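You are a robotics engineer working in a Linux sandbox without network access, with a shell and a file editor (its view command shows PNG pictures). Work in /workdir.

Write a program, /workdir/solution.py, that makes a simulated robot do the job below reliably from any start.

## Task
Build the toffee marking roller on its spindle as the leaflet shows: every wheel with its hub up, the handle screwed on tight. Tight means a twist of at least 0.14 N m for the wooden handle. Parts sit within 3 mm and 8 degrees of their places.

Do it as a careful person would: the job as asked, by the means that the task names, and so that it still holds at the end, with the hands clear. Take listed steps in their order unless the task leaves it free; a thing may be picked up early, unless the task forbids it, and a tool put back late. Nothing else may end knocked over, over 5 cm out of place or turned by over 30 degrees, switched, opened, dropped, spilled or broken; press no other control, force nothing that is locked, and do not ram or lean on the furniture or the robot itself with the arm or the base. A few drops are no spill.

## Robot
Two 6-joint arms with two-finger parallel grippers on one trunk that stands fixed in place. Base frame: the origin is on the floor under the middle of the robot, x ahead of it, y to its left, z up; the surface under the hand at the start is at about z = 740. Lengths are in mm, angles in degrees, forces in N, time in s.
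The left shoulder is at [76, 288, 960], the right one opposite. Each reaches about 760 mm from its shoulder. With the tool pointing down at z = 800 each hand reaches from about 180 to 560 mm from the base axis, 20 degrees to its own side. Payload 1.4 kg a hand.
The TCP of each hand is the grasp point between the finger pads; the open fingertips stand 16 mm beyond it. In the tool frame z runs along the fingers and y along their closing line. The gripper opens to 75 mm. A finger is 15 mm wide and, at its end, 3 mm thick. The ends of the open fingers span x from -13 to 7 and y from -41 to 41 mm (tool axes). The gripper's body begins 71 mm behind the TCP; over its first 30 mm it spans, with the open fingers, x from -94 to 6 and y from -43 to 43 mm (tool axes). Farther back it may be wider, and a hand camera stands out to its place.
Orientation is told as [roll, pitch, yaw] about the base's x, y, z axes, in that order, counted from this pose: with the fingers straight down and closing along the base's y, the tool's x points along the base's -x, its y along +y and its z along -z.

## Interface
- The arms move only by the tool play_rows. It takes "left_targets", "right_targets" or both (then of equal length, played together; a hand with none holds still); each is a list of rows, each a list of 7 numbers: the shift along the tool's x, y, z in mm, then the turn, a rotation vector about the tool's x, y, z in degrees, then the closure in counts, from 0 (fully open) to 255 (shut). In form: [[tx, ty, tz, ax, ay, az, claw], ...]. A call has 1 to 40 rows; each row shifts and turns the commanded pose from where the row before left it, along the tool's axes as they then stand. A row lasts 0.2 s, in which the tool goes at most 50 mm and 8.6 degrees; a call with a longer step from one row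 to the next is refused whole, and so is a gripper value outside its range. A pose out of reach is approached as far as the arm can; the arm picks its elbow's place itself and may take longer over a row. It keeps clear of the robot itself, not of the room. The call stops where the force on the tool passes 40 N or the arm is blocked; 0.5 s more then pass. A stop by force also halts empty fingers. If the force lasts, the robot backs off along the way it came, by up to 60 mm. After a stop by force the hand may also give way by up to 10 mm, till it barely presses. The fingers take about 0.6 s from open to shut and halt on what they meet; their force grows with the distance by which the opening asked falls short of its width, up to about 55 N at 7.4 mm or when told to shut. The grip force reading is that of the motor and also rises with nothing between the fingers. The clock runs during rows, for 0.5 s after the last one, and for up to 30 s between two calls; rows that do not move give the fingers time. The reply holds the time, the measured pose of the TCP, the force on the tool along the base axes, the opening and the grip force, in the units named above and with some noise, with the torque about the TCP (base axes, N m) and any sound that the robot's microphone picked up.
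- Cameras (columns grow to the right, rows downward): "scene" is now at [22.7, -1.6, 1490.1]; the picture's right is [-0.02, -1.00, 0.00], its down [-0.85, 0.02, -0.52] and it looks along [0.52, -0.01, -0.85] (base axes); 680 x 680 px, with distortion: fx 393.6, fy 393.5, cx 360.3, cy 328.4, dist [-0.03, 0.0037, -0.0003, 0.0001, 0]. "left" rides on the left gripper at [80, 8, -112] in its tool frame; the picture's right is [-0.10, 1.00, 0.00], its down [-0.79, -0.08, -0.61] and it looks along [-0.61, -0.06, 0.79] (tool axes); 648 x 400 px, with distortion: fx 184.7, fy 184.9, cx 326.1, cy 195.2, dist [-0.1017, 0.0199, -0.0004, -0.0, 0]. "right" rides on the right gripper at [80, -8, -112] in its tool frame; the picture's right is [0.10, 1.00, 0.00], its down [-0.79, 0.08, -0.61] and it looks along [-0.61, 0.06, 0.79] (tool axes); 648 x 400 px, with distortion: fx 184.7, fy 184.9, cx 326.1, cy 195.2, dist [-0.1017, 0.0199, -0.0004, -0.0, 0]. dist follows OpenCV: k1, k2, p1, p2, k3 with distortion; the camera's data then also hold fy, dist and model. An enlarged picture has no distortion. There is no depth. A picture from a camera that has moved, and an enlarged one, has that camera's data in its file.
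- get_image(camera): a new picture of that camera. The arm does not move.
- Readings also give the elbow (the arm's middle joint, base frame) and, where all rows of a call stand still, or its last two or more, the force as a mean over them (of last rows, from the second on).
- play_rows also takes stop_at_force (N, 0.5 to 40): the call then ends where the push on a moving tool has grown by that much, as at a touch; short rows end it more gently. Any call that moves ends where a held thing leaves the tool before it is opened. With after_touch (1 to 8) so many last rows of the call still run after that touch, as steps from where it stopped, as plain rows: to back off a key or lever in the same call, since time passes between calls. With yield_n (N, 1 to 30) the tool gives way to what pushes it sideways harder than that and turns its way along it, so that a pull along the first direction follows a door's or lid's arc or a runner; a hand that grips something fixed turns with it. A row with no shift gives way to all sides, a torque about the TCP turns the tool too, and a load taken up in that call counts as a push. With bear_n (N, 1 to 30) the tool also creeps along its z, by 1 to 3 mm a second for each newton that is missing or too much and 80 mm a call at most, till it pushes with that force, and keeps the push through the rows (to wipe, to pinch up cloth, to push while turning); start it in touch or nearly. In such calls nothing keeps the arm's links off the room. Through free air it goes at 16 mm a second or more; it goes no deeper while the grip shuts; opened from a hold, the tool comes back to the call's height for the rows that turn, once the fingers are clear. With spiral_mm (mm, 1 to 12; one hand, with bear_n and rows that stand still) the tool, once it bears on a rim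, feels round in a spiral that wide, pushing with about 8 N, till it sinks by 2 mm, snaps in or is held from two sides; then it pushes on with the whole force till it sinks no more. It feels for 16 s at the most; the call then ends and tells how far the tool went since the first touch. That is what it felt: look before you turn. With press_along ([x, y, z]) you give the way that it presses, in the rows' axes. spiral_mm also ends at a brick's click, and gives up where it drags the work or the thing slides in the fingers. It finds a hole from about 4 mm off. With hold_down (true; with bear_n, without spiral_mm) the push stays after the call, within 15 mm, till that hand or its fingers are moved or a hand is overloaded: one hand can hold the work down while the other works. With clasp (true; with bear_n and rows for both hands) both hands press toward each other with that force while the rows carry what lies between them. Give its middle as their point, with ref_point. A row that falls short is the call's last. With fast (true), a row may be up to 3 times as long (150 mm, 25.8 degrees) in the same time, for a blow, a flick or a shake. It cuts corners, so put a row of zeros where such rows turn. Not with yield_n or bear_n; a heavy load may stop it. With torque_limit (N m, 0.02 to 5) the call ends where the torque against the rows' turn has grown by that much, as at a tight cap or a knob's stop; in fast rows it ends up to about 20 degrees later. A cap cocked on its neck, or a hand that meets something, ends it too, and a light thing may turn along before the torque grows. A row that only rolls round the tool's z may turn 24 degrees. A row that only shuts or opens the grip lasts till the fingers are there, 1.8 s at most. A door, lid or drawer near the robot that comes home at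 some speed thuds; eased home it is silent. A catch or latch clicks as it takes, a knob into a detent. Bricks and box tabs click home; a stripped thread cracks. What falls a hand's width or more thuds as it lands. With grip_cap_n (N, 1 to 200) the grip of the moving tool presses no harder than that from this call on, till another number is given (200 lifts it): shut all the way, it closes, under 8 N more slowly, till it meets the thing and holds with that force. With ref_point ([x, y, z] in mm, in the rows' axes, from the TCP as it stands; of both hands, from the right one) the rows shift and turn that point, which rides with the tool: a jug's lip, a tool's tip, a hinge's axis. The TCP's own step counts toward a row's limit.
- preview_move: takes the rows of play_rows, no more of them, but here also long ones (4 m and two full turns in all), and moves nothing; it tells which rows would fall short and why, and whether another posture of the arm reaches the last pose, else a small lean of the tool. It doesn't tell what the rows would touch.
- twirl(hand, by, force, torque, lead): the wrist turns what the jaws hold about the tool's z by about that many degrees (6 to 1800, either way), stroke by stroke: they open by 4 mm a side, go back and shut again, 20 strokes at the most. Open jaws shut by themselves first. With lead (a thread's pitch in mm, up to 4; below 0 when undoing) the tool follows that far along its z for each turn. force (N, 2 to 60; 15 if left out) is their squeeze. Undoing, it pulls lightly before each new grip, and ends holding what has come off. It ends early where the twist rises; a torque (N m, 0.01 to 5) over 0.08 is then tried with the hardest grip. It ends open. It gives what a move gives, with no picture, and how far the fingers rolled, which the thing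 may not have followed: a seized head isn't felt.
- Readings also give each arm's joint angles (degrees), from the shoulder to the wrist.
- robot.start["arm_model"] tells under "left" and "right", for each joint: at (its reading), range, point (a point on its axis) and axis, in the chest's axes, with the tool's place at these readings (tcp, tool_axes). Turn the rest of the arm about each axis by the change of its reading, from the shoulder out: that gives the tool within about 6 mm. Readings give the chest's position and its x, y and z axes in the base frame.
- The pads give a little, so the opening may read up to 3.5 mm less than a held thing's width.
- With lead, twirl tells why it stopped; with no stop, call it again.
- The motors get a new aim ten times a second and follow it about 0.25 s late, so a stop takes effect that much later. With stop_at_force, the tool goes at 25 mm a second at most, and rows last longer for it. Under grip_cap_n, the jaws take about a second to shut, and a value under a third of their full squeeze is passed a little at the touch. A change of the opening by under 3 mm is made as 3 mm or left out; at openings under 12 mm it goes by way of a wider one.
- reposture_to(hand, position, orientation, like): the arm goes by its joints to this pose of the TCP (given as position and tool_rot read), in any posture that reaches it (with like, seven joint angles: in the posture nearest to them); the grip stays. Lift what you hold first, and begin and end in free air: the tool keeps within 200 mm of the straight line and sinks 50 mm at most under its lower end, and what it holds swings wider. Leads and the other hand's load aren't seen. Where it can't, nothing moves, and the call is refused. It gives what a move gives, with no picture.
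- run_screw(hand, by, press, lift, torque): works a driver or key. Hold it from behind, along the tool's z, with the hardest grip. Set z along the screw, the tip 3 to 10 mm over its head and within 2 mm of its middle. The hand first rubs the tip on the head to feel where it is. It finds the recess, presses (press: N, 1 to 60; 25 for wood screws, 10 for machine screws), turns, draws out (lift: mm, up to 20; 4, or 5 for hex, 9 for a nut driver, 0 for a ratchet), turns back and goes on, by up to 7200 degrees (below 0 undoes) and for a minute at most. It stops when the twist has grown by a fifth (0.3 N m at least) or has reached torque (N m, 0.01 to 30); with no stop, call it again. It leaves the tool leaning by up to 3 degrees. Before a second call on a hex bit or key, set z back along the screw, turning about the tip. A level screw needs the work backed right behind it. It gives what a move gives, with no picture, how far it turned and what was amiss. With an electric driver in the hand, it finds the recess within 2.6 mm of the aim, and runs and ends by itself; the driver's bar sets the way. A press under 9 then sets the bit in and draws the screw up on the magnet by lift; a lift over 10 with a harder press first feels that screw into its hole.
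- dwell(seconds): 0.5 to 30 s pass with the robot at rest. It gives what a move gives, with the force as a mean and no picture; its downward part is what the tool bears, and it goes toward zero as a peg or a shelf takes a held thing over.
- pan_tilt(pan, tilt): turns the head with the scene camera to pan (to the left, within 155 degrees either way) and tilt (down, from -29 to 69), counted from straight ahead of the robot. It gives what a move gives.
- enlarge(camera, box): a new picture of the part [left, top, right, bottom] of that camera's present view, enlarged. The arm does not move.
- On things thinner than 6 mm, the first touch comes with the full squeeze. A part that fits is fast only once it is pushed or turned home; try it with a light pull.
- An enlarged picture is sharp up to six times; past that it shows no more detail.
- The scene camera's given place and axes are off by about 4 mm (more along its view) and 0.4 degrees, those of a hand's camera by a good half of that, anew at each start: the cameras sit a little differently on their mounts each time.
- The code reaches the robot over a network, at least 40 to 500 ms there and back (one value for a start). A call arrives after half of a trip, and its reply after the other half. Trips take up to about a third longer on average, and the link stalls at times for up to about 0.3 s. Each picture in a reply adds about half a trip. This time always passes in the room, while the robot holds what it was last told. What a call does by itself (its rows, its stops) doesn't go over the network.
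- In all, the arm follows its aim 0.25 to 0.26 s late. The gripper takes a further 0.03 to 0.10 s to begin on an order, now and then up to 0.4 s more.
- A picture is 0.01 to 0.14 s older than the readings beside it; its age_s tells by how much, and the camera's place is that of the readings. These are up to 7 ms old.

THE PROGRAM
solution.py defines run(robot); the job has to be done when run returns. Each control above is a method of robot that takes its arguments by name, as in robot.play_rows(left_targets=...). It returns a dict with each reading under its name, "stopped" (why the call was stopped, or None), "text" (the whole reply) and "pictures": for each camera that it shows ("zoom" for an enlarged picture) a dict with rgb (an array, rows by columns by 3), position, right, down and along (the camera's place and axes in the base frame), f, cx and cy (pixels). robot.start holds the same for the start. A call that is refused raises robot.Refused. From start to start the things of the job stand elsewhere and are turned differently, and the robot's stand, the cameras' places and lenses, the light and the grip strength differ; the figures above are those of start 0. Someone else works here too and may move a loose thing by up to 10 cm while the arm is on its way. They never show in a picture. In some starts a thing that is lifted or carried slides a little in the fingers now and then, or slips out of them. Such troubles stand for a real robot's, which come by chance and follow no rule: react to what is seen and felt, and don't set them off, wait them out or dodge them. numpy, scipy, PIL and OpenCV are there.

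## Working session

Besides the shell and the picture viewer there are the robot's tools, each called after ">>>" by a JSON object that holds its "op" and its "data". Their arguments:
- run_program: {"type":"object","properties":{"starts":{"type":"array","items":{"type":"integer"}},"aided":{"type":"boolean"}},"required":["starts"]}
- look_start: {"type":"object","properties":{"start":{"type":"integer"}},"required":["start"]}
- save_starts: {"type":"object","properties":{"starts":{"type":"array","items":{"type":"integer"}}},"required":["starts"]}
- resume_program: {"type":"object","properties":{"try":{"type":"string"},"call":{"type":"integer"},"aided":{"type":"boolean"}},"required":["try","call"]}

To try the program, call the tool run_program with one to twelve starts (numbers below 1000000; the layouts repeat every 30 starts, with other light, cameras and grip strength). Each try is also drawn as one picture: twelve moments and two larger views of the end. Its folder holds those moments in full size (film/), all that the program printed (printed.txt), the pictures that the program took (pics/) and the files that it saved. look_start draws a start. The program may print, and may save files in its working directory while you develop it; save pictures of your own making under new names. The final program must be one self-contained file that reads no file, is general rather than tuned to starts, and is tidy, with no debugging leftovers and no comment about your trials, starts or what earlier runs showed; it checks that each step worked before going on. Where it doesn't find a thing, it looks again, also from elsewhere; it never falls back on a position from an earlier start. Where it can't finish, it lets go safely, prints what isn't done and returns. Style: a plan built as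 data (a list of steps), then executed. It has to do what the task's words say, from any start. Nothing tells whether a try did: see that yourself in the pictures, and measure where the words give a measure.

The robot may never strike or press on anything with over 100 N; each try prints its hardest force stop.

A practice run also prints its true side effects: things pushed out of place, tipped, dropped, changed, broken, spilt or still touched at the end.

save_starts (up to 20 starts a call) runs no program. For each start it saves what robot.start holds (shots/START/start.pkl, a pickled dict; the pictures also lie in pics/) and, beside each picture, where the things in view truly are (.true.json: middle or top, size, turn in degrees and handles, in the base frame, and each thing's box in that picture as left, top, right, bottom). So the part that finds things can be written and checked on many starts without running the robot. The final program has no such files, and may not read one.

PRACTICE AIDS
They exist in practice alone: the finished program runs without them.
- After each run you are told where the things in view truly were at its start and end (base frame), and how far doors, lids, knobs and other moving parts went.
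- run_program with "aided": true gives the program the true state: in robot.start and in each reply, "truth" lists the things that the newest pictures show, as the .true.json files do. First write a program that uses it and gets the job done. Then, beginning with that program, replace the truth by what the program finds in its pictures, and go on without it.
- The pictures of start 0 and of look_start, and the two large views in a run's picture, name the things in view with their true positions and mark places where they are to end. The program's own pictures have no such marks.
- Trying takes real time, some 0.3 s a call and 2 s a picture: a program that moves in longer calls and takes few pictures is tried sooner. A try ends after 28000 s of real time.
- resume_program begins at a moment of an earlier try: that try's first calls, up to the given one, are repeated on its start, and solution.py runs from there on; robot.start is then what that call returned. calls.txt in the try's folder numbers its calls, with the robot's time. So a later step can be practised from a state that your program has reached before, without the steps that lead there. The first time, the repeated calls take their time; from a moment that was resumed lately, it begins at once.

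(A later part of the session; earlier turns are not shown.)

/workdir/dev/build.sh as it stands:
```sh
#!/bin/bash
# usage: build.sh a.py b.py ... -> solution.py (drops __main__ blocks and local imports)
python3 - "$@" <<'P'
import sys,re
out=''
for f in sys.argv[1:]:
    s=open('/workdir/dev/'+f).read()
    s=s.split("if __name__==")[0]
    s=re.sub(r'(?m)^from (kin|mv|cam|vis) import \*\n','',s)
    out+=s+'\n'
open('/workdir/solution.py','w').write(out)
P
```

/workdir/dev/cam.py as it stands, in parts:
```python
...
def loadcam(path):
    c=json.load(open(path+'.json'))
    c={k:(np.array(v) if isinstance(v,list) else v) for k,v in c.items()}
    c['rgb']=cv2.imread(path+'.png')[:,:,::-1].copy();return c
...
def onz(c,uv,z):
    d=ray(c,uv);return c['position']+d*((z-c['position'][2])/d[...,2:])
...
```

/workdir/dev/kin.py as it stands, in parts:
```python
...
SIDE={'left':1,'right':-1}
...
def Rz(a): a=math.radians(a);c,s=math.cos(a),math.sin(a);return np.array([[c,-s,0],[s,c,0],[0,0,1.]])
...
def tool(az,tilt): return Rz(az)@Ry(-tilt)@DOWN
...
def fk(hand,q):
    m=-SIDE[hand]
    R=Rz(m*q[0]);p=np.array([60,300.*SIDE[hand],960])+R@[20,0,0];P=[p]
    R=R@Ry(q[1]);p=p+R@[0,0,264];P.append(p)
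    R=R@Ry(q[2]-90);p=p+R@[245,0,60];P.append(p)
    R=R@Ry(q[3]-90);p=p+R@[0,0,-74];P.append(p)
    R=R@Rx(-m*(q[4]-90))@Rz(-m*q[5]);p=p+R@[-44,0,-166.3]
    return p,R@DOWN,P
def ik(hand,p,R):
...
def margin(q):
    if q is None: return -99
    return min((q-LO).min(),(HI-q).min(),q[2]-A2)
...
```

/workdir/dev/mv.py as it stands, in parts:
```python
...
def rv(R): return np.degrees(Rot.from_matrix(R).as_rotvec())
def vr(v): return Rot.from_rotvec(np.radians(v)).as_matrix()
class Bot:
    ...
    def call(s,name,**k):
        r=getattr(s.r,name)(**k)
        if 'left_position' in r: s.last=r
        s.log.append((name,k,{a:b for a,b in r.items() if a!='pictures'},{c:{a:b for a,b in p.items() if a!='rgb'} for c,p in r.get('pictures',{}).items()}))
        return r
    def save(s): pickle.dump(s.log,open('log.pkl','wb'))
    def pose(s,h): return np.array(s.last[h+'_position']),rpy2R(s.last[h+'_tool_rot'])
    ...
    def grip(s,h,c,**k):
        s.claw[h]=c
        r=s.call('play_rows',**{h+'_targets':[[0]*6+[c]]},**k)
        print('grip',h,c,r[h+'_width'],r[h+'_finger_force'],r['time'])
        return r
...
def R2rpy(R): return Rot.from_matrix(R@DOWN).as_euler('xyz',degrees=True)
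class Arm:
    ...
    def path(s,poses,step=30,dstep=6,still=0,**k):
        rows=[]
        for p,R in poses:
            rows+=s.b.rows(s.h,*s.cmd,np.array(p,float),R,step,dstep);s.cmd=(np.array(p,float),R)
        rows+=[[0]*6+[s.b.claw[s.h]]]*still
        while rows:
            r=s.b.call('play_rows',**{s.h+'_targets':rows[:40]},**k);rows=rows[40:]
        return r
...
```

View /tmp/a.png

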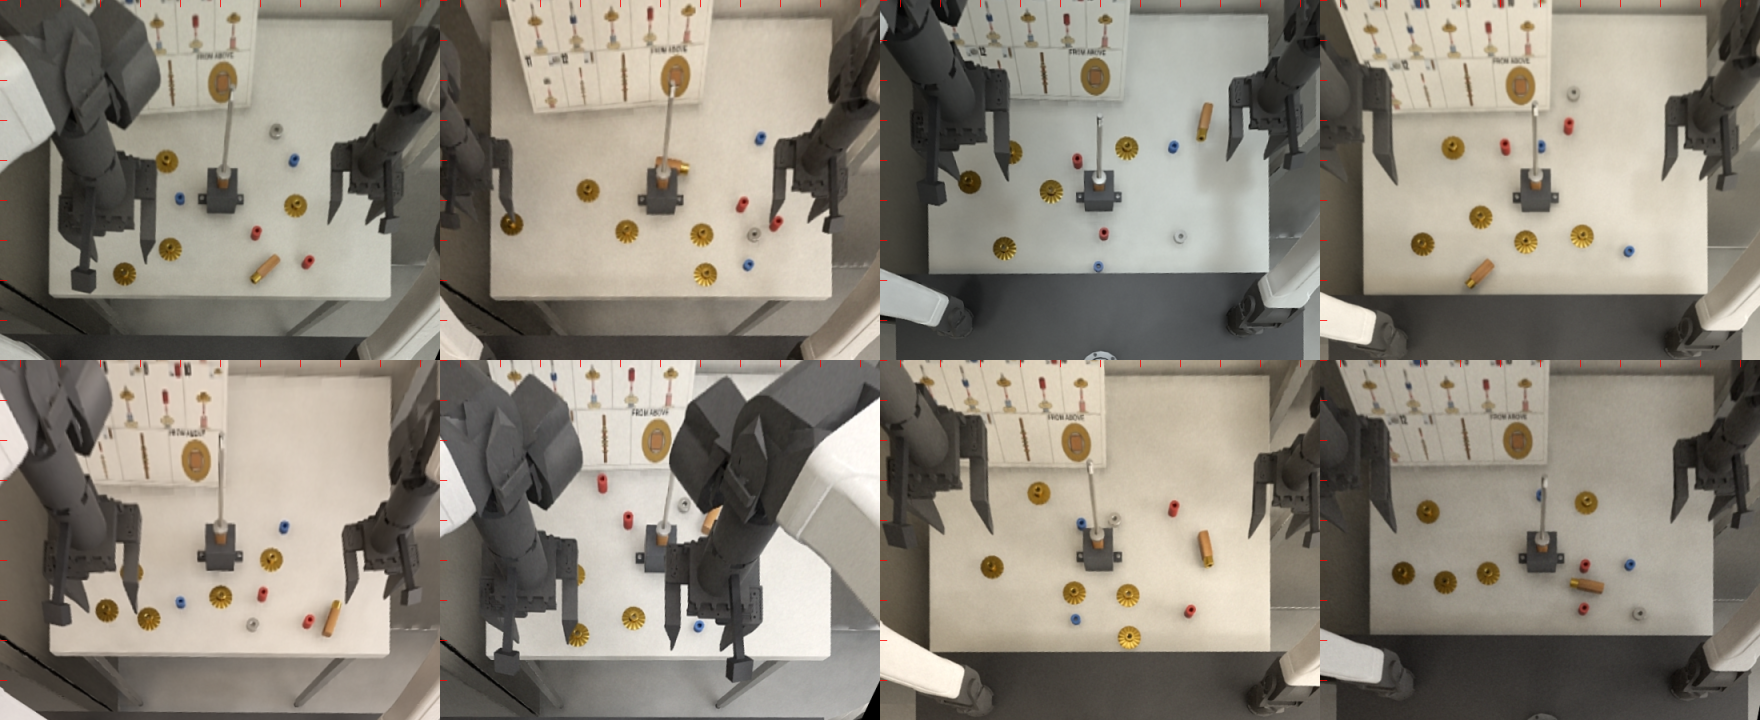

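```bash
cd /workdir/dev; cat > plan.py <<'E'
from kin import *
from mv import *
TABLE=740.
def hand_balls(hand,opening):
    h=opening/2;b=[]
    for s in(-1,1):
        for x,z,r in((-3,9,6),(-6,-4,8),(-8,-20,11),(-28,-20,10),(-2,-42,15),(-28,-42,16),(-54,-44,16),(-80,-54,16)):
            b.append((x,s*(h+.75*r),z,r))
        b+= [(x,s*40,-78,22) for x in(-16,-44,-72)]
    b+=[(x,0,-84,22) for x in(-14,-44,-74)]
    b+=[(-44,0,-110,36),(-44,0,-140,36),(-82,0,-108,22)]
    y=8*SIDE[hand]
    b+=[(x,y,-122,8) for x in(0,15,30,45,60)]+[(89,y,-123,19)]
    return np.array(b,float)
def body(hand,q,opening,held=None):
    p,R,(sh,el,w5,w6)=fk(hand,q)
    hb=hand_balls(hand,opening)
    if held is not None: hb=np.vstack([hb,held])
    n=Rz(-SIDE[hand]*q[0])[:,1];out=np.cross(w6-w5,n)/74
    arm=[(sh+(el-sh)*t,46) for t in(.4,.6,.8)]+[(el,58)]+[(el+(w5-el)*t,48-10*t) for t in(.2,.4,.6,.8)]+[(w5,44),(w6,40),(w6+55*out,42),(w5+30*out,40)]
    return np.vstack([hb[:,:3]@R.T+p,[a for a,_ in arm]]),np.r_[hb[:,3],[r for _,r in arm]]
def box_dist(P,lo,hi):
    d=np.maximum(np.asarray(lo)-P,P-np.asarray(hi))
    return np.linalg.norm(np.maximum(d,0),axis=-1)+np.minimum(d.max(-1),0)
class Room:
    def __init__(s,S):
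        s.S=np.array(S[:2],float);x,y=s.S
        s.boxes=[((x-35,y-35,0),(x+35,y+35,796)),((x-14,y-58,0),(x+14,y+58,750)),
                 ((x-325,y+455,0),(x+900,y+2000,2500)),((x-390,y+490,0),(x,y+560,2500)),
                 ((x+60,y-2000,0),(x+900,y-470,930)),((x+470,-2000,0),(3000,2000,2500)),
                 ((x+190,y-70,0),(x+400,y+430,1060)),((-60,-60,0),(60,60,1600))]
        s.posts=[(x,y,6,1010),(x,y,17,836)]
        s.parts=[]
    def gap(s,P,r,table=True):
        d=np.min([box_dist(P,lo,hi) for lo,hi in s.boxes],axis=0)
        for x,y,rad,top in s.posts+s.parts:
            a=np.hypot(P[:,0]-x,P[:,1]-y)-rad;b=P[:,2]-top
            d=np.minimum(d,np.hypot(np.maximum(a,0),np.maximum(b,0))+np.minimum(np.maximum(a,b),0))
        if table: d=np.minimum(d,P[:,2]-TABLE)
        return (d-r).min()
def line(hand,q0,p1,R1,step=12,dstep=3):
    p0,R0,_=fk(hand,q0);w=rv(R1@R0.T)
    n=max(1,int(np.ceil(max(np.linalg.norm(p1-p0)/step,np.linalg.norm(w)/dstep))));qs=[];prev=q0
    for i in range(1,n+1):
        q=ik(hand,p0+(p1-p0)*i/n,vr(w*i/n)@R0)
        if margin(q)<min(2,margin(q0)-.1) or abs(q-prev).max()>14: return None
        qs.append(q);prev=q
    return qs
def jline(q0,q1):
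    n=max(1,int(np.ceil(abs(q1-q0).max()/2.5)));return [q0+(q1-q0)*i/n for i in range(1,n+1)]
def route(hand,q0,q1,gap,want=20):
    g0,g1=gap(q0),gap(q1);p0,p1=fk(hand,q0)[0],fk(hand,q1)[0]
    def ok(qs):
        if qs is None: return False
        for q in qs[::2][::-1]:
            p=fk(hand,q)[0]
            if gap(q)<min(want,g0-1+.15*np.linalg.norm(p-p0),g1-1+.15*np.linalg.norm(p-p1)): return False
        return True
    def seg(a,b):
        for qs in(line(hand,a,*fk(hand,b)[:2]),jline(a,b)):
            if ok(qs): return qs
    d=seg(q0,q1)
    if d: return d
    rng=np.random.default_rng(0);c=[]
    for i in range(400):
        q=q0+(q1-q0)*rng.uniform(0,1)+rng.normal(size=6)*[15,18,18,18,18,18]*rng.uniform(.3,1.5)
        if margin(q)>4 and gap(q)>want: c.append(q)
    c.sort(key=lambda q:np.linalg.norm(q-q0)+np.linalg.norm(q-q1))
    A=[];B=[]
    for q in c[:120]:
        a,b=seg(q0,q),seg(q,q1)
        if a and b: return a+b
        if a:A.append((q,a))
        if b:B.append((q,b))
    for qa,a in A[:10]:
        for qb,b in B[:10]:
            m=seg(qa,qb)
            if m: return a+m+b
BAND=np.array([.45,1.2,.9,1.2,1.4,1.1])
class JArm:
    def __init__(s,b,h): s.b=b;s.h=h;s.cmd=None;s.room=None;s.held=None
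    @property
    def q(s): return ik(s.h,*s.b.pose(s.h))
    @property
    def opening(s): return s.b.last[s.h+'_width']
    def sync(s,q=None):
        q=s.q if q is None else q
        p,R,_=fk(s.h,q);s.b.call('reposture_to',hand=s.h,position=p.tolist(),orientation=R2rpy(R).tolist());s.cmd=q.copy()
    def send(s,qs,still=0,**k):
        rows=[];p0,R0,_=fk(s.h,s.cmd)
        for q in qs:
            p,R,_=fk(s.h,q);rows+=s.b.rows(s.h,p0,R0,p,R,48,8.4);p0,R0=p,R
        s.cmd=np.array(qs[-1]);rows+=[[0]*6+[s.b.claw[s.h]]]*still
        while rows:
            r=s.b.call('play_rows',**{s.h+'_targets':rows[:40]},**k);rows=rows[40:]
            if r['stopped']: print('STOPPED',r['text']);break
        return r
    def follow(s,qs,skip=2,still=2,**k):
        qs=[s.q]+list(qs);out=[];lead=np.clip(s.cmd-qs[0],-BAND,BAND)
        for a,b in zip(qs,qs[1:]):
            lead=np.clip(lead+(b-a)*6,-BAND,BAND);out.append(b+lead)
        out=out[::-1][::skip][::-1]
        return s.send(out,still,**k)
    def gap(s,q):
        P,r=body(s.h,q,s.opening,s.held);g=s.room.gap(P,r)
        o=s.other;Po,ro=body(o.h,o.q,o.opening,o.held)
        return min(g,(np.linalg.norm(P[:,None]-Po,axis=2)-r[:,None]-ro).min()-10)
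    def goto(s,p,R):
        q1=ik(s.h,np.array(p,float),R)
        if margin(q1)<3 or s.gap(q1)<3: print('unreachable',p,q1,None if q1 is None else s.gap(q1));return False
        qs=route(s.h,s.q,q1,s.gap)
        if qs is None: print('no route');return False
        s.follow(qs);return True
    def park(s):
        s.b.grip(s.h,255)
        q=ik(s.h,np.array([150,SIDE[s.h]*275.,1000]),tool(-SIDE[s.h]*10,10));s.follow(jline(s.q,q))
def setup(robot):
    b=Bot(robot);A={h:JArm(b,h) for h in SIDE}
    A['left'].other=A['right'];A['right'].other=A['left']
    for a in A.values(): a.sync();a.park()
    b.call('pan_tilt',pan=0,tilt=55)
    T=b.call('get_image',camera='scene')['truth']
    S=[t for t in T if 'spindle' in t['name']][0]['centre']
    room=Room(S);room.parts=[(*t['centre'][:2],max(t['size'])/2 if 'handle' in t['name'] else t['size'][0]/2,t['foot_top_z'][1]) for t in T if 'foot_top_z' in t and 'spindle' not in t['name']]
    for a in A.values(): a.room=room
    return b,A,room,T
E
cat > e3.py <<'E'
def run(robot):
    b,A,room,T=setup(robot)
    rng=np.random.default_rng(1)
    for h,a in A.items():
        b.grip(h,0)
        n=0
        while n<16:
            p=np.r_[room.S+[rng.uniform(-220,20),SIDE[h]*rng.uniform(40,300)],rng.uniform(820,1000)]
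            d=room.S-p[:2];az=math.degrees(math.atan2(d[1],d[0]))+rng.uniform(-40,40)
            R=tool(az,rng.choice([0,20,30,45]));q=ik(h,p,R)
            if margin(q)<6 or a.gap(q)<25: continue
            if a.goto(p,R):
                n+=1;print(h,q,a.q-q,b.pose(h)[0]-p,b.last['time'])
                b.call('get_image',camera=h)
        a.goto([150,SIDE[h]*275.,1000],tool(-SIDE[h]*10,10))
    b.save()
E
sed -i 's/(kin|mv|cam|vis)/(kin|mv|cam|vis|plan)/' build.sh; ./build.sh kin.py mv.py plan.py e3.py; python3 -c "
from plan import *
for h in SIDE: print(ik(h,np.array([150,SIDE[h]*275.,1000]),tool(-SIDE[h]*10,10)))"
```

```text
[ 14.8 -38.6 124.4  84.3  90.8   4.7]
[ 14.8 -38.6 124.4  84.3  90.8   4.7]
```

```bash
cd /workdir/dev; sed -i 's/np.array(\[150,SIDE\[s.h\]\*275.,1000\]),tool(-SIDE\[s.h\]\*10,10)/np.array([170,SIDE[s.h]*275.,990]),tool(-SIDE[s.h]*10,25)/' plan.py; sed -i 's/\[150,SIDE\[h\]\*275.,1000\],tool(-SIDE\[h\]\*10,10)/[170,SIDE[h]*275.,990],tool(-SIDE[h]*10,25)/' e3.py; python3 -c "
from plan import *
for h in SIDE: print(ik(h,np.array([170,SIDE[h]*275.,990]),tool(-SIDE[h]*10,25)))
for p,t in (([170,290.,990],25),([190,280.,980],15),([200,275.,960],10)):
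  q=ik('left',np.array(p),tool(-8,t));print(q,fk('left',q)[2])"
```

```text
[ 13.8 -49.9 131.2  73.7  91.6   3.5]
[ 13.8 -49.9 131.2  73.7  91.6   3.5]
[  4.1 -50.4 131.3  74.2  88.4  -3.5] [array([ 79.9, 298.6, 960. ]), array([-123. ,  313.2, 1128.2]), array([ 108.8,  296.5, 1226.4]), array([ 139.9,  294.2, 1159.3])]
[  8.7 -36.1 128.4  72.7  90.2   0.7] [array([ 79.8, 297. , 960. ]), array([ -73.8,  320.6, 1173.4]), array([ 170.5,  283. , 1223.5]), array([ 189.5,  280.1, 1152. ])]
[  9.9 -29.  129.7  69.3  90.3   1.9] [array([ 79.7, 296.6, 960. ]), array([ -46.4,  318.6, 1190.9]), array([ 201.7,  275.2, 1204.3]), array([ 214.3,  273. , 1131.4])]
```

```bash
cd /workdir/dev; sed -i 's/np.array(\[170,SIDE\[s.h\]\*275.,990\]),tool(-SIDE\[s.h\]\*10,25)/np.array([190,SIDE[s.h]*285.,970]),tool(-SIDE[s.h]*6,12)/' plan.py; sed -i 's/\[170,SIDE\[h\]\*275.,990\],tool(-SIDE\[h\]\*10,25)/[190,SIDE[h]*285.,970],tool(-SIDE[h]*6,12)/' e3.py; ./build.sh kin.py mv.py plan.py e3.py
```

```text
(no output)
```

>>> {"op": "run_program", "data": {"starts": [0,9,16], "aided": true}}

```text
start 0: the program ran to its end; ended at 115 s after 76 calls; force stops 0; side effects: none; picture: runs/007_start0/film.png
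truly, at the start (base frame, mm): brass marking wheel middle [404.0, 76.0, 747.0], turned -44.0 degrees; long red spacer middle [369.0, -265.0, 753.0], turned -95.0 degrees; brass marking wheel middle [341.0, 189.0, 747.0], turned 127.0 degrees; short blue spacer middle [625.0, -231.0, 747.0], turned -19.0 degrees; brass marking wheel middle [516.0, -238.0, 747.0], turned -44.0 degrees; short blue spacer middle [527.0, 52.0, 747.0], turned -118.0 degrees; brass marking wheel middle [565.0, 231.0, 747.0], turned 149.0 degrees; long red spacer middle [440.0, -137.0, 753.0], turned -33.0 degrees; brass marking wheel middle [624.0, 86.0, 747.0], turned 55.0 degrees; steel collar middle [699.0, -186.0, 745.0], turned -147.0 degrees; wooden handle middle [351.0, -159.0, 752.0], turned 133.0 degrees; roller spindle middle [530.0, -50.0, 881.0], turned -90.0 degrees
truly, at the end (base frame, mm): brass marking wheel middle [404.0, 76.0, 747.0], turned -44.0 degrees; long red spacer middle [369.0, -265.0, 753.0], turned -95.0 degrees; brass marking wheel middle [341.0, 189.0, 747.0], turned 127.0 degrees; short blue spacer middle [625.0, -231.0, 747.0], turned -19.0 degrees; brass marking wheel middle [516.0, -238.0, 747.0], turned -44.0 degrees; short blue spacer middle [527.0, 52.0, 747.0], turned -118.0 degrees; brass marking wheel middle [565.0, 231.0, 747.0], turned 149.0 degrees; long red spacer middle [440.0, -137.0, 753.0], turned -33.0 degrees; brass marking wheel middle [624.0, 86.0, 747.0], turned 55.0 degrees; steel collar middle [699.0, -186.0, 745.0], turned -147.0 degrees; wooden handle middle [351.0, -159.0, 752.0], turned 133.0 degrees; roller spindle middle [530.0, -50.0, 881.0], turned -90.0 degrees
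 3.6  0.3] 30.7
left [ 31.7   4.6 117.1  43.5  76.4 -41.7] [ 0.2 -0.  -0.  -0.  -0.2  0.1] [-0.9 -1.6  0.2] 33.5
left [ 15.3  36.3  84.1  36.8  70.1 -39. ] [-0.1 -0.3  0.6 -0.2 -0.5  0.4] [-2.4 -0.2 -0.6] 36.6
left [ 19.6  23.9  81.5  62.9  62.2 -66.2] [ 0.   0.4  0.2 -0.1 -0.5  0.1] [-1.3 -1.4 -3.2] 39.0
left [  5.7  20.8 117.3   7.7  58.8 -37.3] [-0.1 -0.1  0.5 -0.1 -0.5  0.2] [-2.7 -0.2 -1.4] 41.5
left [ 55.2  15.1  94.1  47.6 129.8  56.3] [ 0.2 -0.5  1.6 -1.3  0.5 -0.3] [-1.4  1.8 -3.5] 44.9
left [ 33.   22.5 127.4 -14.8  88.9  -1.1] [-0.1 -0.1  0.6 -0.1 -0.4 -0.3] [-3.2  1.4 -2.2] 47.7
left [  6.4  40.7  74.3  68.4  60.2 -96.9] [-0.  -0.5  0.6 -0.1  0.5 -0.1] [-1.9  1.9  0.4] 51.3
left [ 19.1  10.1 122.3  27.9  86.4  -9.9] [ 0.2  0.2 -0.1  0.2  0.9  0.3] [-0.   1.1 -0.5] 55.0
left [38.8 31.4 74.7 53.9 89.9 -0.3] [ 0.2  0.  -0.3  0.4  0.6  0.4] [-0.6  0.3  0.7] 58.0
grip right 0 75.0 0.0 63.4
right [   3.4   38.6   70.6   75.8   70.6 -104.5] [-0.   0.2 -0.2  0.3 -0.3 -0.1] [-0.2  0.7 -0.1] 67.8
right [ 11.4  29.2  83.3  44.6  70.  -39. ] [ 0.1  1.  -0.3  0.   0.3  0.1] [ 0.3  0.5 -6. ] 70.8
right [  8.5  39.2  84.1  28.7  53.2 -48.4] [-0.1 -0.2  0.4  0.2 -0.3 -0.3] [-2.4 -0.3 -0.7] 72.7
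right [  1.9  37.3  85.4  49.7  71.4 -67.6] [-0.4  1.2 -0.3  0.3  0.4 -0.3] [-1.7 -4.5 -7.4] 75.1
right [  3.8  15.7 103.7  51.6  72.1 -62.5] [ 0.2  0.3  0.3 -0.1  0.4  0.2] [-1.3  0.1 -3. ] 77.2
right [  5.9  20.6 104.9  24.5  54.7 -45.1] [ 0.3  0.3  0.  -0.2 -0.1  0.2] [-0.4  2.4 -1.6] 79.4
right [ 32.7  -0.1 132.6  19.2 100.8  19.2] [-0.1  0.2  0.2 -0.1  0.2 -0.1] [-0.5 -1.8 -1.8] 82.5
right [ 18.5  -7.5 143.1  14.6  94.1   7.1] [-0.4  0.6 -0.4 -0.2 -0.5 -0.7] [ 2.6 -0.4 -0.2] 84.4
right [ -12.3   31.7   93.1   66.8   46.2 -106.4] [-0.2 -0.3  0.4  0.3 -0.  -0.3] [-2.4 -0.7  0.4] 88.4
right [-15.7  -3.1 128.9  36.7  65.2 -53.1] [-0.1  0.1 -0.3 -0.1  0.3  0.3] [ 1.5 -1.6  0.8] 91.3
right [ 15.3  22.4  91.8  27.1  65.  -27.8] [ 0.   0.1  0.   0.  -0.8  0.1] [-1.2  2.1 -0. ] 94.9
right [  -4.5   11.9  111.    60.7   70.3 -100.7] [-0.1  0.4 -0.1  0.4  0.3 -0.2] [-1.4 -1.4 -1.5] 98.2
right [  8.9  36.6  71.1  72.2  90.  -48.2] [ 0.2 -0.5  0.7  0.   0.4  0.2] [-3.1 -0.1  0.7] 101.0
right [  1.9   5.8 121.2  31.1  69.  -41.7] [-0.3  0.8 -0.3 -0.1 -0.4  0.1] [ 1.4 -0.2 -2.7] 103.5
right [ 17.2 -19.2 119.4  49.9  88.2  -3.1] [-0.2 -0.4  0.3  0.1  0.1 -0.1] [-1.2 -1.8 -0.2] 105.9
right [ 10.4  42.5  73.2  67.   70.2 -97.8] [ 0.1  0.1  0.1  0.2  0.3 -0.3] [-1.4 -0.5 -1.4] 110.1

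start 9: the program ran to its end; ended at 101 s after 77 calls; force stops 0; side effects: none; picture: runs/007_start9/film.png
truly, at the start (base frame, mm): brass marking wheel middle [493.0, 219.0, 747.0], turned 150.0 degrees; long red spacer middle [463.0, 52.0, 753.0], turned 104.0 degrees; brass marking wheel middle [419.0, 323.0, 747.0], turned -12.0 degrees; short blue spacer middle [501.0, -186.0, 747.0], turned -51.0 degrees; brass marking wheel middle [395.0, 119.0, 747.0], turned -5.0 degrees; short blue spacer middle [205.0, 2.0, 747.0], turned 163.0 degrees; brass marking wheel middle [503.0, -71.0, 747.0], turned -40.0 degrees; long red spacer middle [284.0, -12.0, 753.0], turned -164.0 degrees; brass marking wheel middle [253.0, 237.0, 747.0], turned -124.0 degrees; steel collar middle [279.0, -203.0, 745.0], turned 74.0 degrees; wooden handle middle [559.0, -262.0, 752.0], turned 168.0 degrees; roller spindle middle [380.0, 0.0, 881.0], turned -90.0 degrees
truly, at the end (base frame, mm): brass marking wheel middle [493.0, 219.0, 747.0], turned 150.0 degrees; long red spacer middle [463.0, 52.0, 753.0], turned 104.0 degrees; brass marking wheel middle [419.0, 323.0, 747.0], turned -12.0 degrees; short blue spacer middle [501.0, -186.0, 747.0], turned -51.0 degrees; brass marking wheel middle [395.0, 119.0, 747.0], turned -5.0 degrees; short blue spacer middle [205.0, 2.0, 747.0], turned 163.0 degrees; brass marking wheel middle [503.0, -71.0, 747.0], turned -40.0 degrees; long red spacer middle [284.0, -12.0, 753.0], turned -164.0 degrees; brass marking wheel middle [253.0, 237.0, 747.0], turned -124.0 degrees; steel collar middle [279.0, -203.0, 745.0], turned 74.0 degrees; wooden handle middle [559.0, -262.0, 752.0], turned 168.0 degrees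; roller spindle middle [380.0, 0.0, 881.0], turned -90.0 degrees; marking roller leaflet middle [719.0, 145.0, 873.0], turned -91.0 degrees
61.7  20.4  15.2] [-216.8   60.   132.1] 34.6
left [ 20.4 -11.  120.5  58.5  62.3 -65.3] [ 17.9 -20.6   2.1  28.3  27.5  39.9] [-134.5   81.3   43.5] 36.4
left [ -3.7  -9.7 150.6  10.3  53.8 -47. ] [ 42.4 -22.  -28.   76.5  36.3  21.6] [-176.2    9.8  144.7] 38.0
left [ 44.5  -5.7 162.  -20.8  97.1   7.1] [ -5.5 -25.9 -39.4 107.6  -6.9 -32.4] [-125.7  142.5  178. ] 39.7
left [  -0.3    9.8  119.9   57.6   60.8 -104.5] [ 39.3 -41.    2.7  29.3  29.3  79.2] [-185.1   -3.7  128.1] 41.4
left [  23.    19.6   92.7   72.4   70.5 -103.8] [ 17.5 -50.4  29.7  14.5  19.9  80. ] [-228.3  101.4   72.6] 43.1
left [  0.2   6.3  98.3  68.1  60.8 -75.2] [ 44.6 -36.4  24.3  18.9  30.3  57.6] [-240.9  -10.5   18.1] 44.8
left [ 19.9 -28.2 153.7  34.7  86.7  -9.2] [ 26.1  -1.8 -31.3  52.2   4.8  -6.6] [-80.7   2.8 139.6] 46.5
grip right 0 74.9 0.1 49.6
right [ 50.6   0.9 113.8  47.9 100.   29. ] [ 0.1  0.5  0.1 -0.   0.5  0.8] [-0.1 -0.8 -3.2] 52.9
right [ 15.1   6.5 115.6  58.6  70.  -92.1] [-0.2  0.2  0.2  0.2 -0.6 -0.5] [-1.6  0.2 -1.5] 57.8
right [ 26.6   1.2 119.7  32.1  76.5 -24.6] [ 0.1  0.1  0.  -0.   0.4  0.6] [-0.2 -0.5 -1. ] 61.5
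right [ 21.1  12.2 126.    6.6  59.9 -35.5] [ 0.1 -0.1  0.4 -0.   0.1 -0.2] [-1.9 -0.4 -1.1] 64.1
right [ 12.9   8.2 127.7  33.1  73.2 -56.1] [ 0.1  0.2  0.3 -0.   0.3 -0.5] [-1.4 -1.2 -2. ] 67.2
right [ 20.4 -15.9 135.4  46.6  75.4 -45.5] [ 0.2 -0.2  0.2 -0.2  0.5  0.7] [-0.3 -0.4 -0.2] 70.1
right [ 21.1  -9.2 139.4  12.1  63.2 -30.3] [-0.1  0.8  0.   0.2 -0.4  0.3] [-1.9  0.1 -3.9] 73.0
right [ 67.6 -11.8 141.6  32.7 114.7  52.9] [-0.1  0.7  0.6 -0.4  0.2  0.2] [-0.4 -3.3 -4.9] 76.7
right [  -1.9   -5.8  113.6   75.6   70.3 -100.2] [ 52.1 -18.6  32.2 -43.2  29.7 116.5] [-85.6 150.  -69.9] 79.0
right [ 17.5   4.1  98.1  73.   70.6 -75.9] [ 15.3 -12.2  28.2 -40.3  22.8  78.9] [-21.2  54.6 -57.6] 84.6
right [ 59.3 -30.8 156.3  33.8 112.2  44.9] [  0.7  65.  -57.4  20.7  11.6  71.6] [121.7 163.5 -38.2] 89.0
right [  -7.9   -1.   135.5   52.9   45.5 -100.4] [ 67.5  35.4 -37.    2.1  78.  217.8] [ 20.4 239.8 -52.7] 90.7
right [-11.4 -46.8 153.4  54.1  66.6 -48.7] [ 71.   81.6 -55.6   0.9  56.9 166. ] [108.  289.  -72.3] 92.3
right [ 32.5  -3.7 123.3  17.1  76.4 -14. ] [ 25.9  38.4 -25.3  37.9  46.8 131.4] [ -54.6   65.3 -132.4] 94.3
right [  9.3 -23.6 142.6  59.6  70.  -86. ] [ 48.7  58.5 -45.   -4.4  52.9 203.4] [ 94.4 250.9 -70.5] 96.0
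right [ 23.1   7.6 111.7  60.7  90.  -34.1] [ 34.6  27.3 -13.9  -5.7  32.6 151.4] [  1.1 211.4 -95. ] 99.2

start 16: the program crashed; ended at 12 s after 8 calls; force stops 0; side effects: none; picture: runs/007_start16/film.png
truly, at the start (base frame, mm): brass marking wheel middle [573.0, -129.0, 747.0], turned -147.0 degrees; long red spacer middle [412.0, -219.0, 753.0], turned 145.0 degrees; brass marking wheel middle [539.0, 222.0, 747.0], turned 71.0 degrees; short blue spacer middle [461.0, 98.0, 747.0], turned 165.0 degrees; brass marking wheel middle [423.0, 178.0, 747.0], turned 105.0 degrees; short blue spacer middle [650.0, -159.0, 747.0], turned -53.0 degrees; brass marking wheel middle [443.0, 284.0, 747.0], turned -111.0 degrees; long red spacer middle [479.0, -105.0, 753.0], turned 157.0 degrees; brass marking wheel middle [479.0, -2.0, 747.0], turned 21.0 degrees; steel collar middle [407.0, -82.0, 745.0], turned -53.0 degrees; wooden handle middle [421.0, -278.0, 752.0], turned -18.0 degrees; roller spindle middle [580.0, 0.0, 881.0], turned -90.0 degrees
truly, at the end (base frame, mm): brass marking wheel middle [573.0, -129.0, 747.0], turned -147.0 degrees; long red spacer middle [412.0, -219.0, 753.0], turned 145.0 degrees; brass marking wheel middle [539.0, 222.0, 747.0], turned 71.0 degrees; short blue spacer middle [461.0, 98.0, 747.0], turned 165.0 degrees; brass marking wheel middle [423.0, 178.0, 747.0], turned 105.0 degrees; short blue spacer middle [650.0, -159.0, 747.0], turned -53.0 degrees; brass marking wheel middle [443.0, 284.0, 747.0], turned -111.0 degrees; long red spacer middle [479.0, -105.0, 753.0], turned 157.0 degrees; brass marking wheel middle [479.0, -2.0, 747.0], turned 21.0 degrees; steel collar middle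 [407.0, -82.0, 745.0], turned -53.0 degrees; wooden handle middle [421.0, -278.0, 752.0], turned -18.0 degrees
grip left 255 0.0 40.9 2.0
grip right 255 0.0 40.6 6.7
Traceback (most recent call last):
  File "solution.py", line 225, in run
    b,A,room,T=setup(robot)
               ~~~~~^^^^^^^
  File "solution.py", line 219, in setup
    S=[t for t in T if 'spindle' in t['name']][0]['centre']
      ~~~~~~~~~~~~~~~~~~~~~~~~~~~~~~~~~~~~~~~~^^^
IndexError: list index out of range
```

```bash
cd /workdir/runs; head -c 1500 007_start9/printed.txt; python3 - <<'E'
import pickle
log=pickle.load(open('/workdir/runs/007_start9/log.pkl','rb'))
seen=0
for i,(n,k,r,p) in enumerate(log):
    ex={a:b for a,b in r.items() if not any(a.startswith(x) for x in('left_','right_','chest','head','text','time','truth','taken','stopped')) and 'allow' not in a}
    if ex and seen<8: seen+=1;print(i,n,r['stopped'],ex)
print(log[7][2].keys(),log[7][2]['taken'])
E
python3 -c "
import cv2,numpy as np,glob
cv2.imwrite('/tmp/a.png',np.hstack([cv2.imread(sorted(glob.glob(f'007_start{i}/pics/*scene.png'))[1]) for i in (9,16)]))"
```

```text
grip left 255 0.0 40.5 2.5
grip right 255 0.0 42.7 8.1
grip left 0 74.9 0.1 15.5
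left [  8.4   6.3 130.1  43.6  90.  -27. ] [ 0.1  0.7 -0.  -0.1  0.3 -0.2] [-0.8  0.8 -2.4] 18.2
left [  9.1 -17.8 138.7  46.5  74.4 -50.3] [-0.  -0.6  0.   0.2 -0.1 -0.3] [-0.1 -0.   1.8] 21.3
left [ 27.  -43.6 145.6  61.3  78.8 -32.9] [-0.9 -0.9  0.1  0.1 -0.  -0.6] [1.1 2.  1. ] 24.1
left [ 30.2 -32.  168.5   1.2  72.9 -17.9] [ -4.  -12.9 -21.4  58.9   5.4 -14.9] [-66.1  78.   68.5] 25.8
left [ 52.3 -15.3 123.3  52.   90.8   2.3] [-13.5 -16.7  -0.5  33.2  -1.5 -27.7] [-57.8 140.2  42.7] 27.9
left [ 54.2  -7.4 107.9  61.6  99.1  26. ] [-15.5 -24.3  14.9  25.1  -9.3 -51.2] [-79.7 171.7   3.9] 29.6
left [ 17.    6.4 109.2  64.4  90.  -23.4] [ 21.3 -38.   13.4  22.4  -0.2  -2. ] [-162.1   12.3   68.4] 31.3
left [ 45.5 -32.3 144.8  49.9  80.3 -28.1] [ -7.3   0.6 -22.2  36.9   9.5   2.6] [-21.8  76.8  96.2] 32.9
left [ 13.5   4.4 128.3  25.   69.4 -40.7] [ 24.8 -36.   -5.7  61.7  20.4  15.2] [-216.8   60.   132.1] 34.6
left [ 20.4 -11.  120.5  58.5  62.3 -65.3] [ 17.9 -20.6   2.1  28.3  27.5  39.9] [-134.5   81.3   43.5] 36.4
left [ -3.7  -9.7 150.6  10.3  53.8 -47. ] [ 42.4 -22.  -28.   76.5  36.3  21.6] [-176.2    9.8  144.7] 38.0
left [ 44.5  -5.7 162.  -20.8  97.1   7.1] [ -5.5 -25.9 -39.4 107.6  -6.9 -32.4] [-125.7  142.5  178. ] 39.7
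left [  -0.3    9.8  119.9   57.6   60.8 -104.5] [ 39.3 -41.    2.7  29.3  29.3  79.2] [-185.1   -3.7  128.1] 41.4
left [  23.    19.6   92.7   72.4   70.5 -103.815 play_rows None {'left hand out of reach, approached as far as the arm can': "row 1 (row 1: the arm would meet the robot's body; short by 7.0 mm and 2.0 degrees)"}
17 play_rows None {'left hand out of reach, approached as far as the arm can': 'row 3 (row 3: joint 4 at its end (1 is at the shoulder); short by 13.0 mm and 3.0 degrees)'}
19 play_rows None {'left hand out of reach, approached as far as the arm can': 'row 1 (row 1: joint 4 at its end (1 is at the shoulder); short by 44.0 mm and 5.0 degrees)'}
21 play_rows None {'left hand out of reach, approached as far as the arm can': 'row 1 (row 1: joint 4 at its end (1 is at the shoulder); short by 36.0 mm and 8.0 degrees)'}
23 play_rows None {'left hand out of reach, approached as far as the arm can': 'row 1 (row 1: joint 4 at its end (1 is at the shoulder); short by 44.0 mm and 6.0 degrees)'}
25 play_rows None {'left hand out of reach, approached as far as the arm can': 'row 1 (row 1: joint 4 at its end (1 is at the shoulder); short by 39.0 mm and 7.0 degrees)'}
27 play_rows None {'left hand out of reach, approached as far as the arm can': 'row 1 (row 1: joint 4 at its end (1 is at the shoulder); short by 39.0 mm and 5.0 degrees)'}
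29 play_rows None {'left hand out of reach, approached as far as the arm can': 'row 1 (row 1: joint 4 at its end (1 is at the shoulder); short by 29.0 mm and 7.0 degrees)'}
dict_keys(['stopped', 'text', 'taken', 'truth']) 
```

View /tmp/a.png

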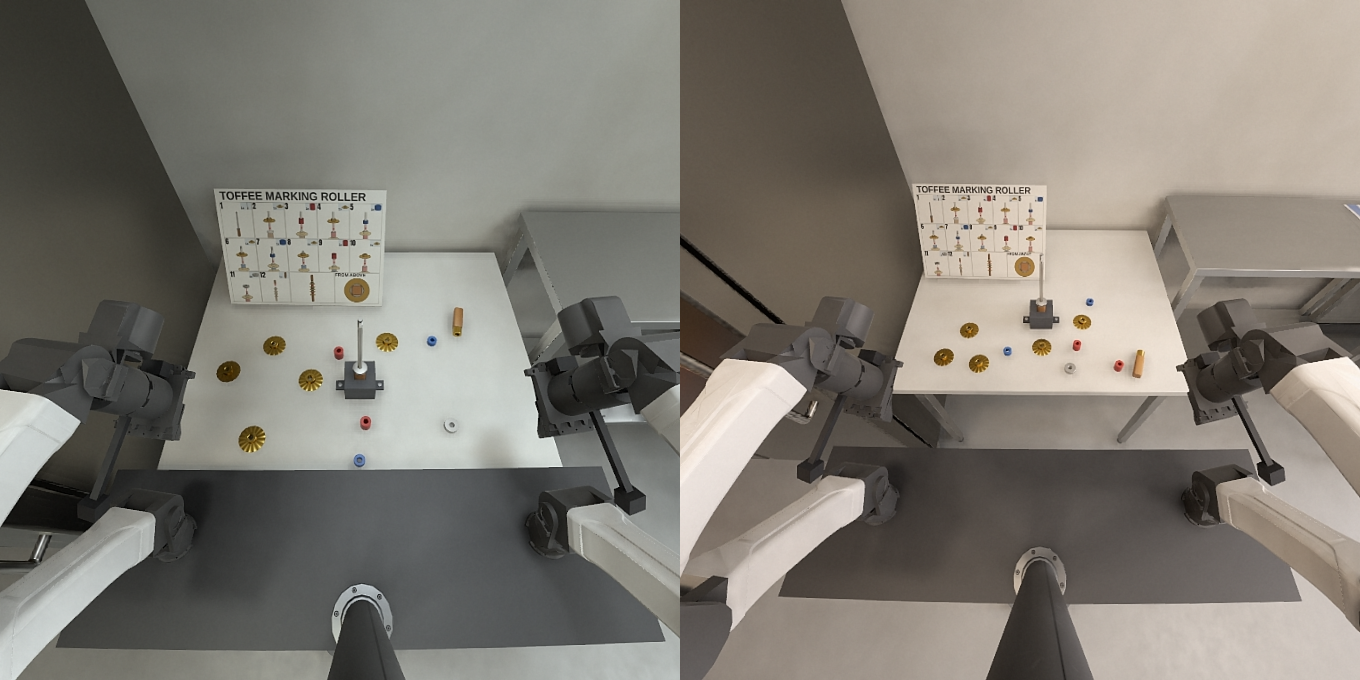

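```bash
cd /workdir/dev; cat > /tmp/t.py <<'E'
import sys;sys.path.insert(0,'/workdir/dev')
from cam import *
f=sorted(glob.glob('/workdir/runs/007_start16/pics/*scene.png'))[1][:-4]
c=loadcam(f)
for z in (860,880,893,910):
    print(z,onz(c,[[190,503],[530,505],[360,573],[150,447],[570,450],[100,597],[620,602]],z)[:,:2].round().tolist())
fs=sorted(glob.glob('/workdir/runs/007_start0/pics/*t.png'))[2:]
print(len(fs))
ims=[cv2.imread(f) for f in fs[0:32:4]]
cv2.imwrite('/tmp/a.png',cv2.resize(np.vstack([np.hstack(ims[i:i+4]) for i in (0,4)]),None,fx=.75,fy=.75,interpolation=cv2.INTER_AREA))
E
python3 /tmp/t.py
```

```text
860 [[71.0, 319.0], [69.0, -316.0], [-29.0, 1.0], [171.0, 434.0], [166.0, -430.0], [-67.0, 426.0], [-72.0, -422.0]]
880 [[70.0, 308.0], [67.0, -306.0], [-27.0, 1.0], [166.0, 421.0], [161.0, -417.0], [-64.0, 412.0], [-69.0, -408.0]]
893 [[69.0, 302.0], [67.0, -300.0], [-26.0, 1.0], [163.0, 412.0], [159.0, -408.0], [-62.0, 404.0], [-67.0, -400.0]]
910 [[68.0, 293.0], [65.0, -291.0], [-25.0, 0.0], [159.0, 400.0], [155.0, -396.0], [-59.0, 392.0], [-64.0, -388.0]]
32
```

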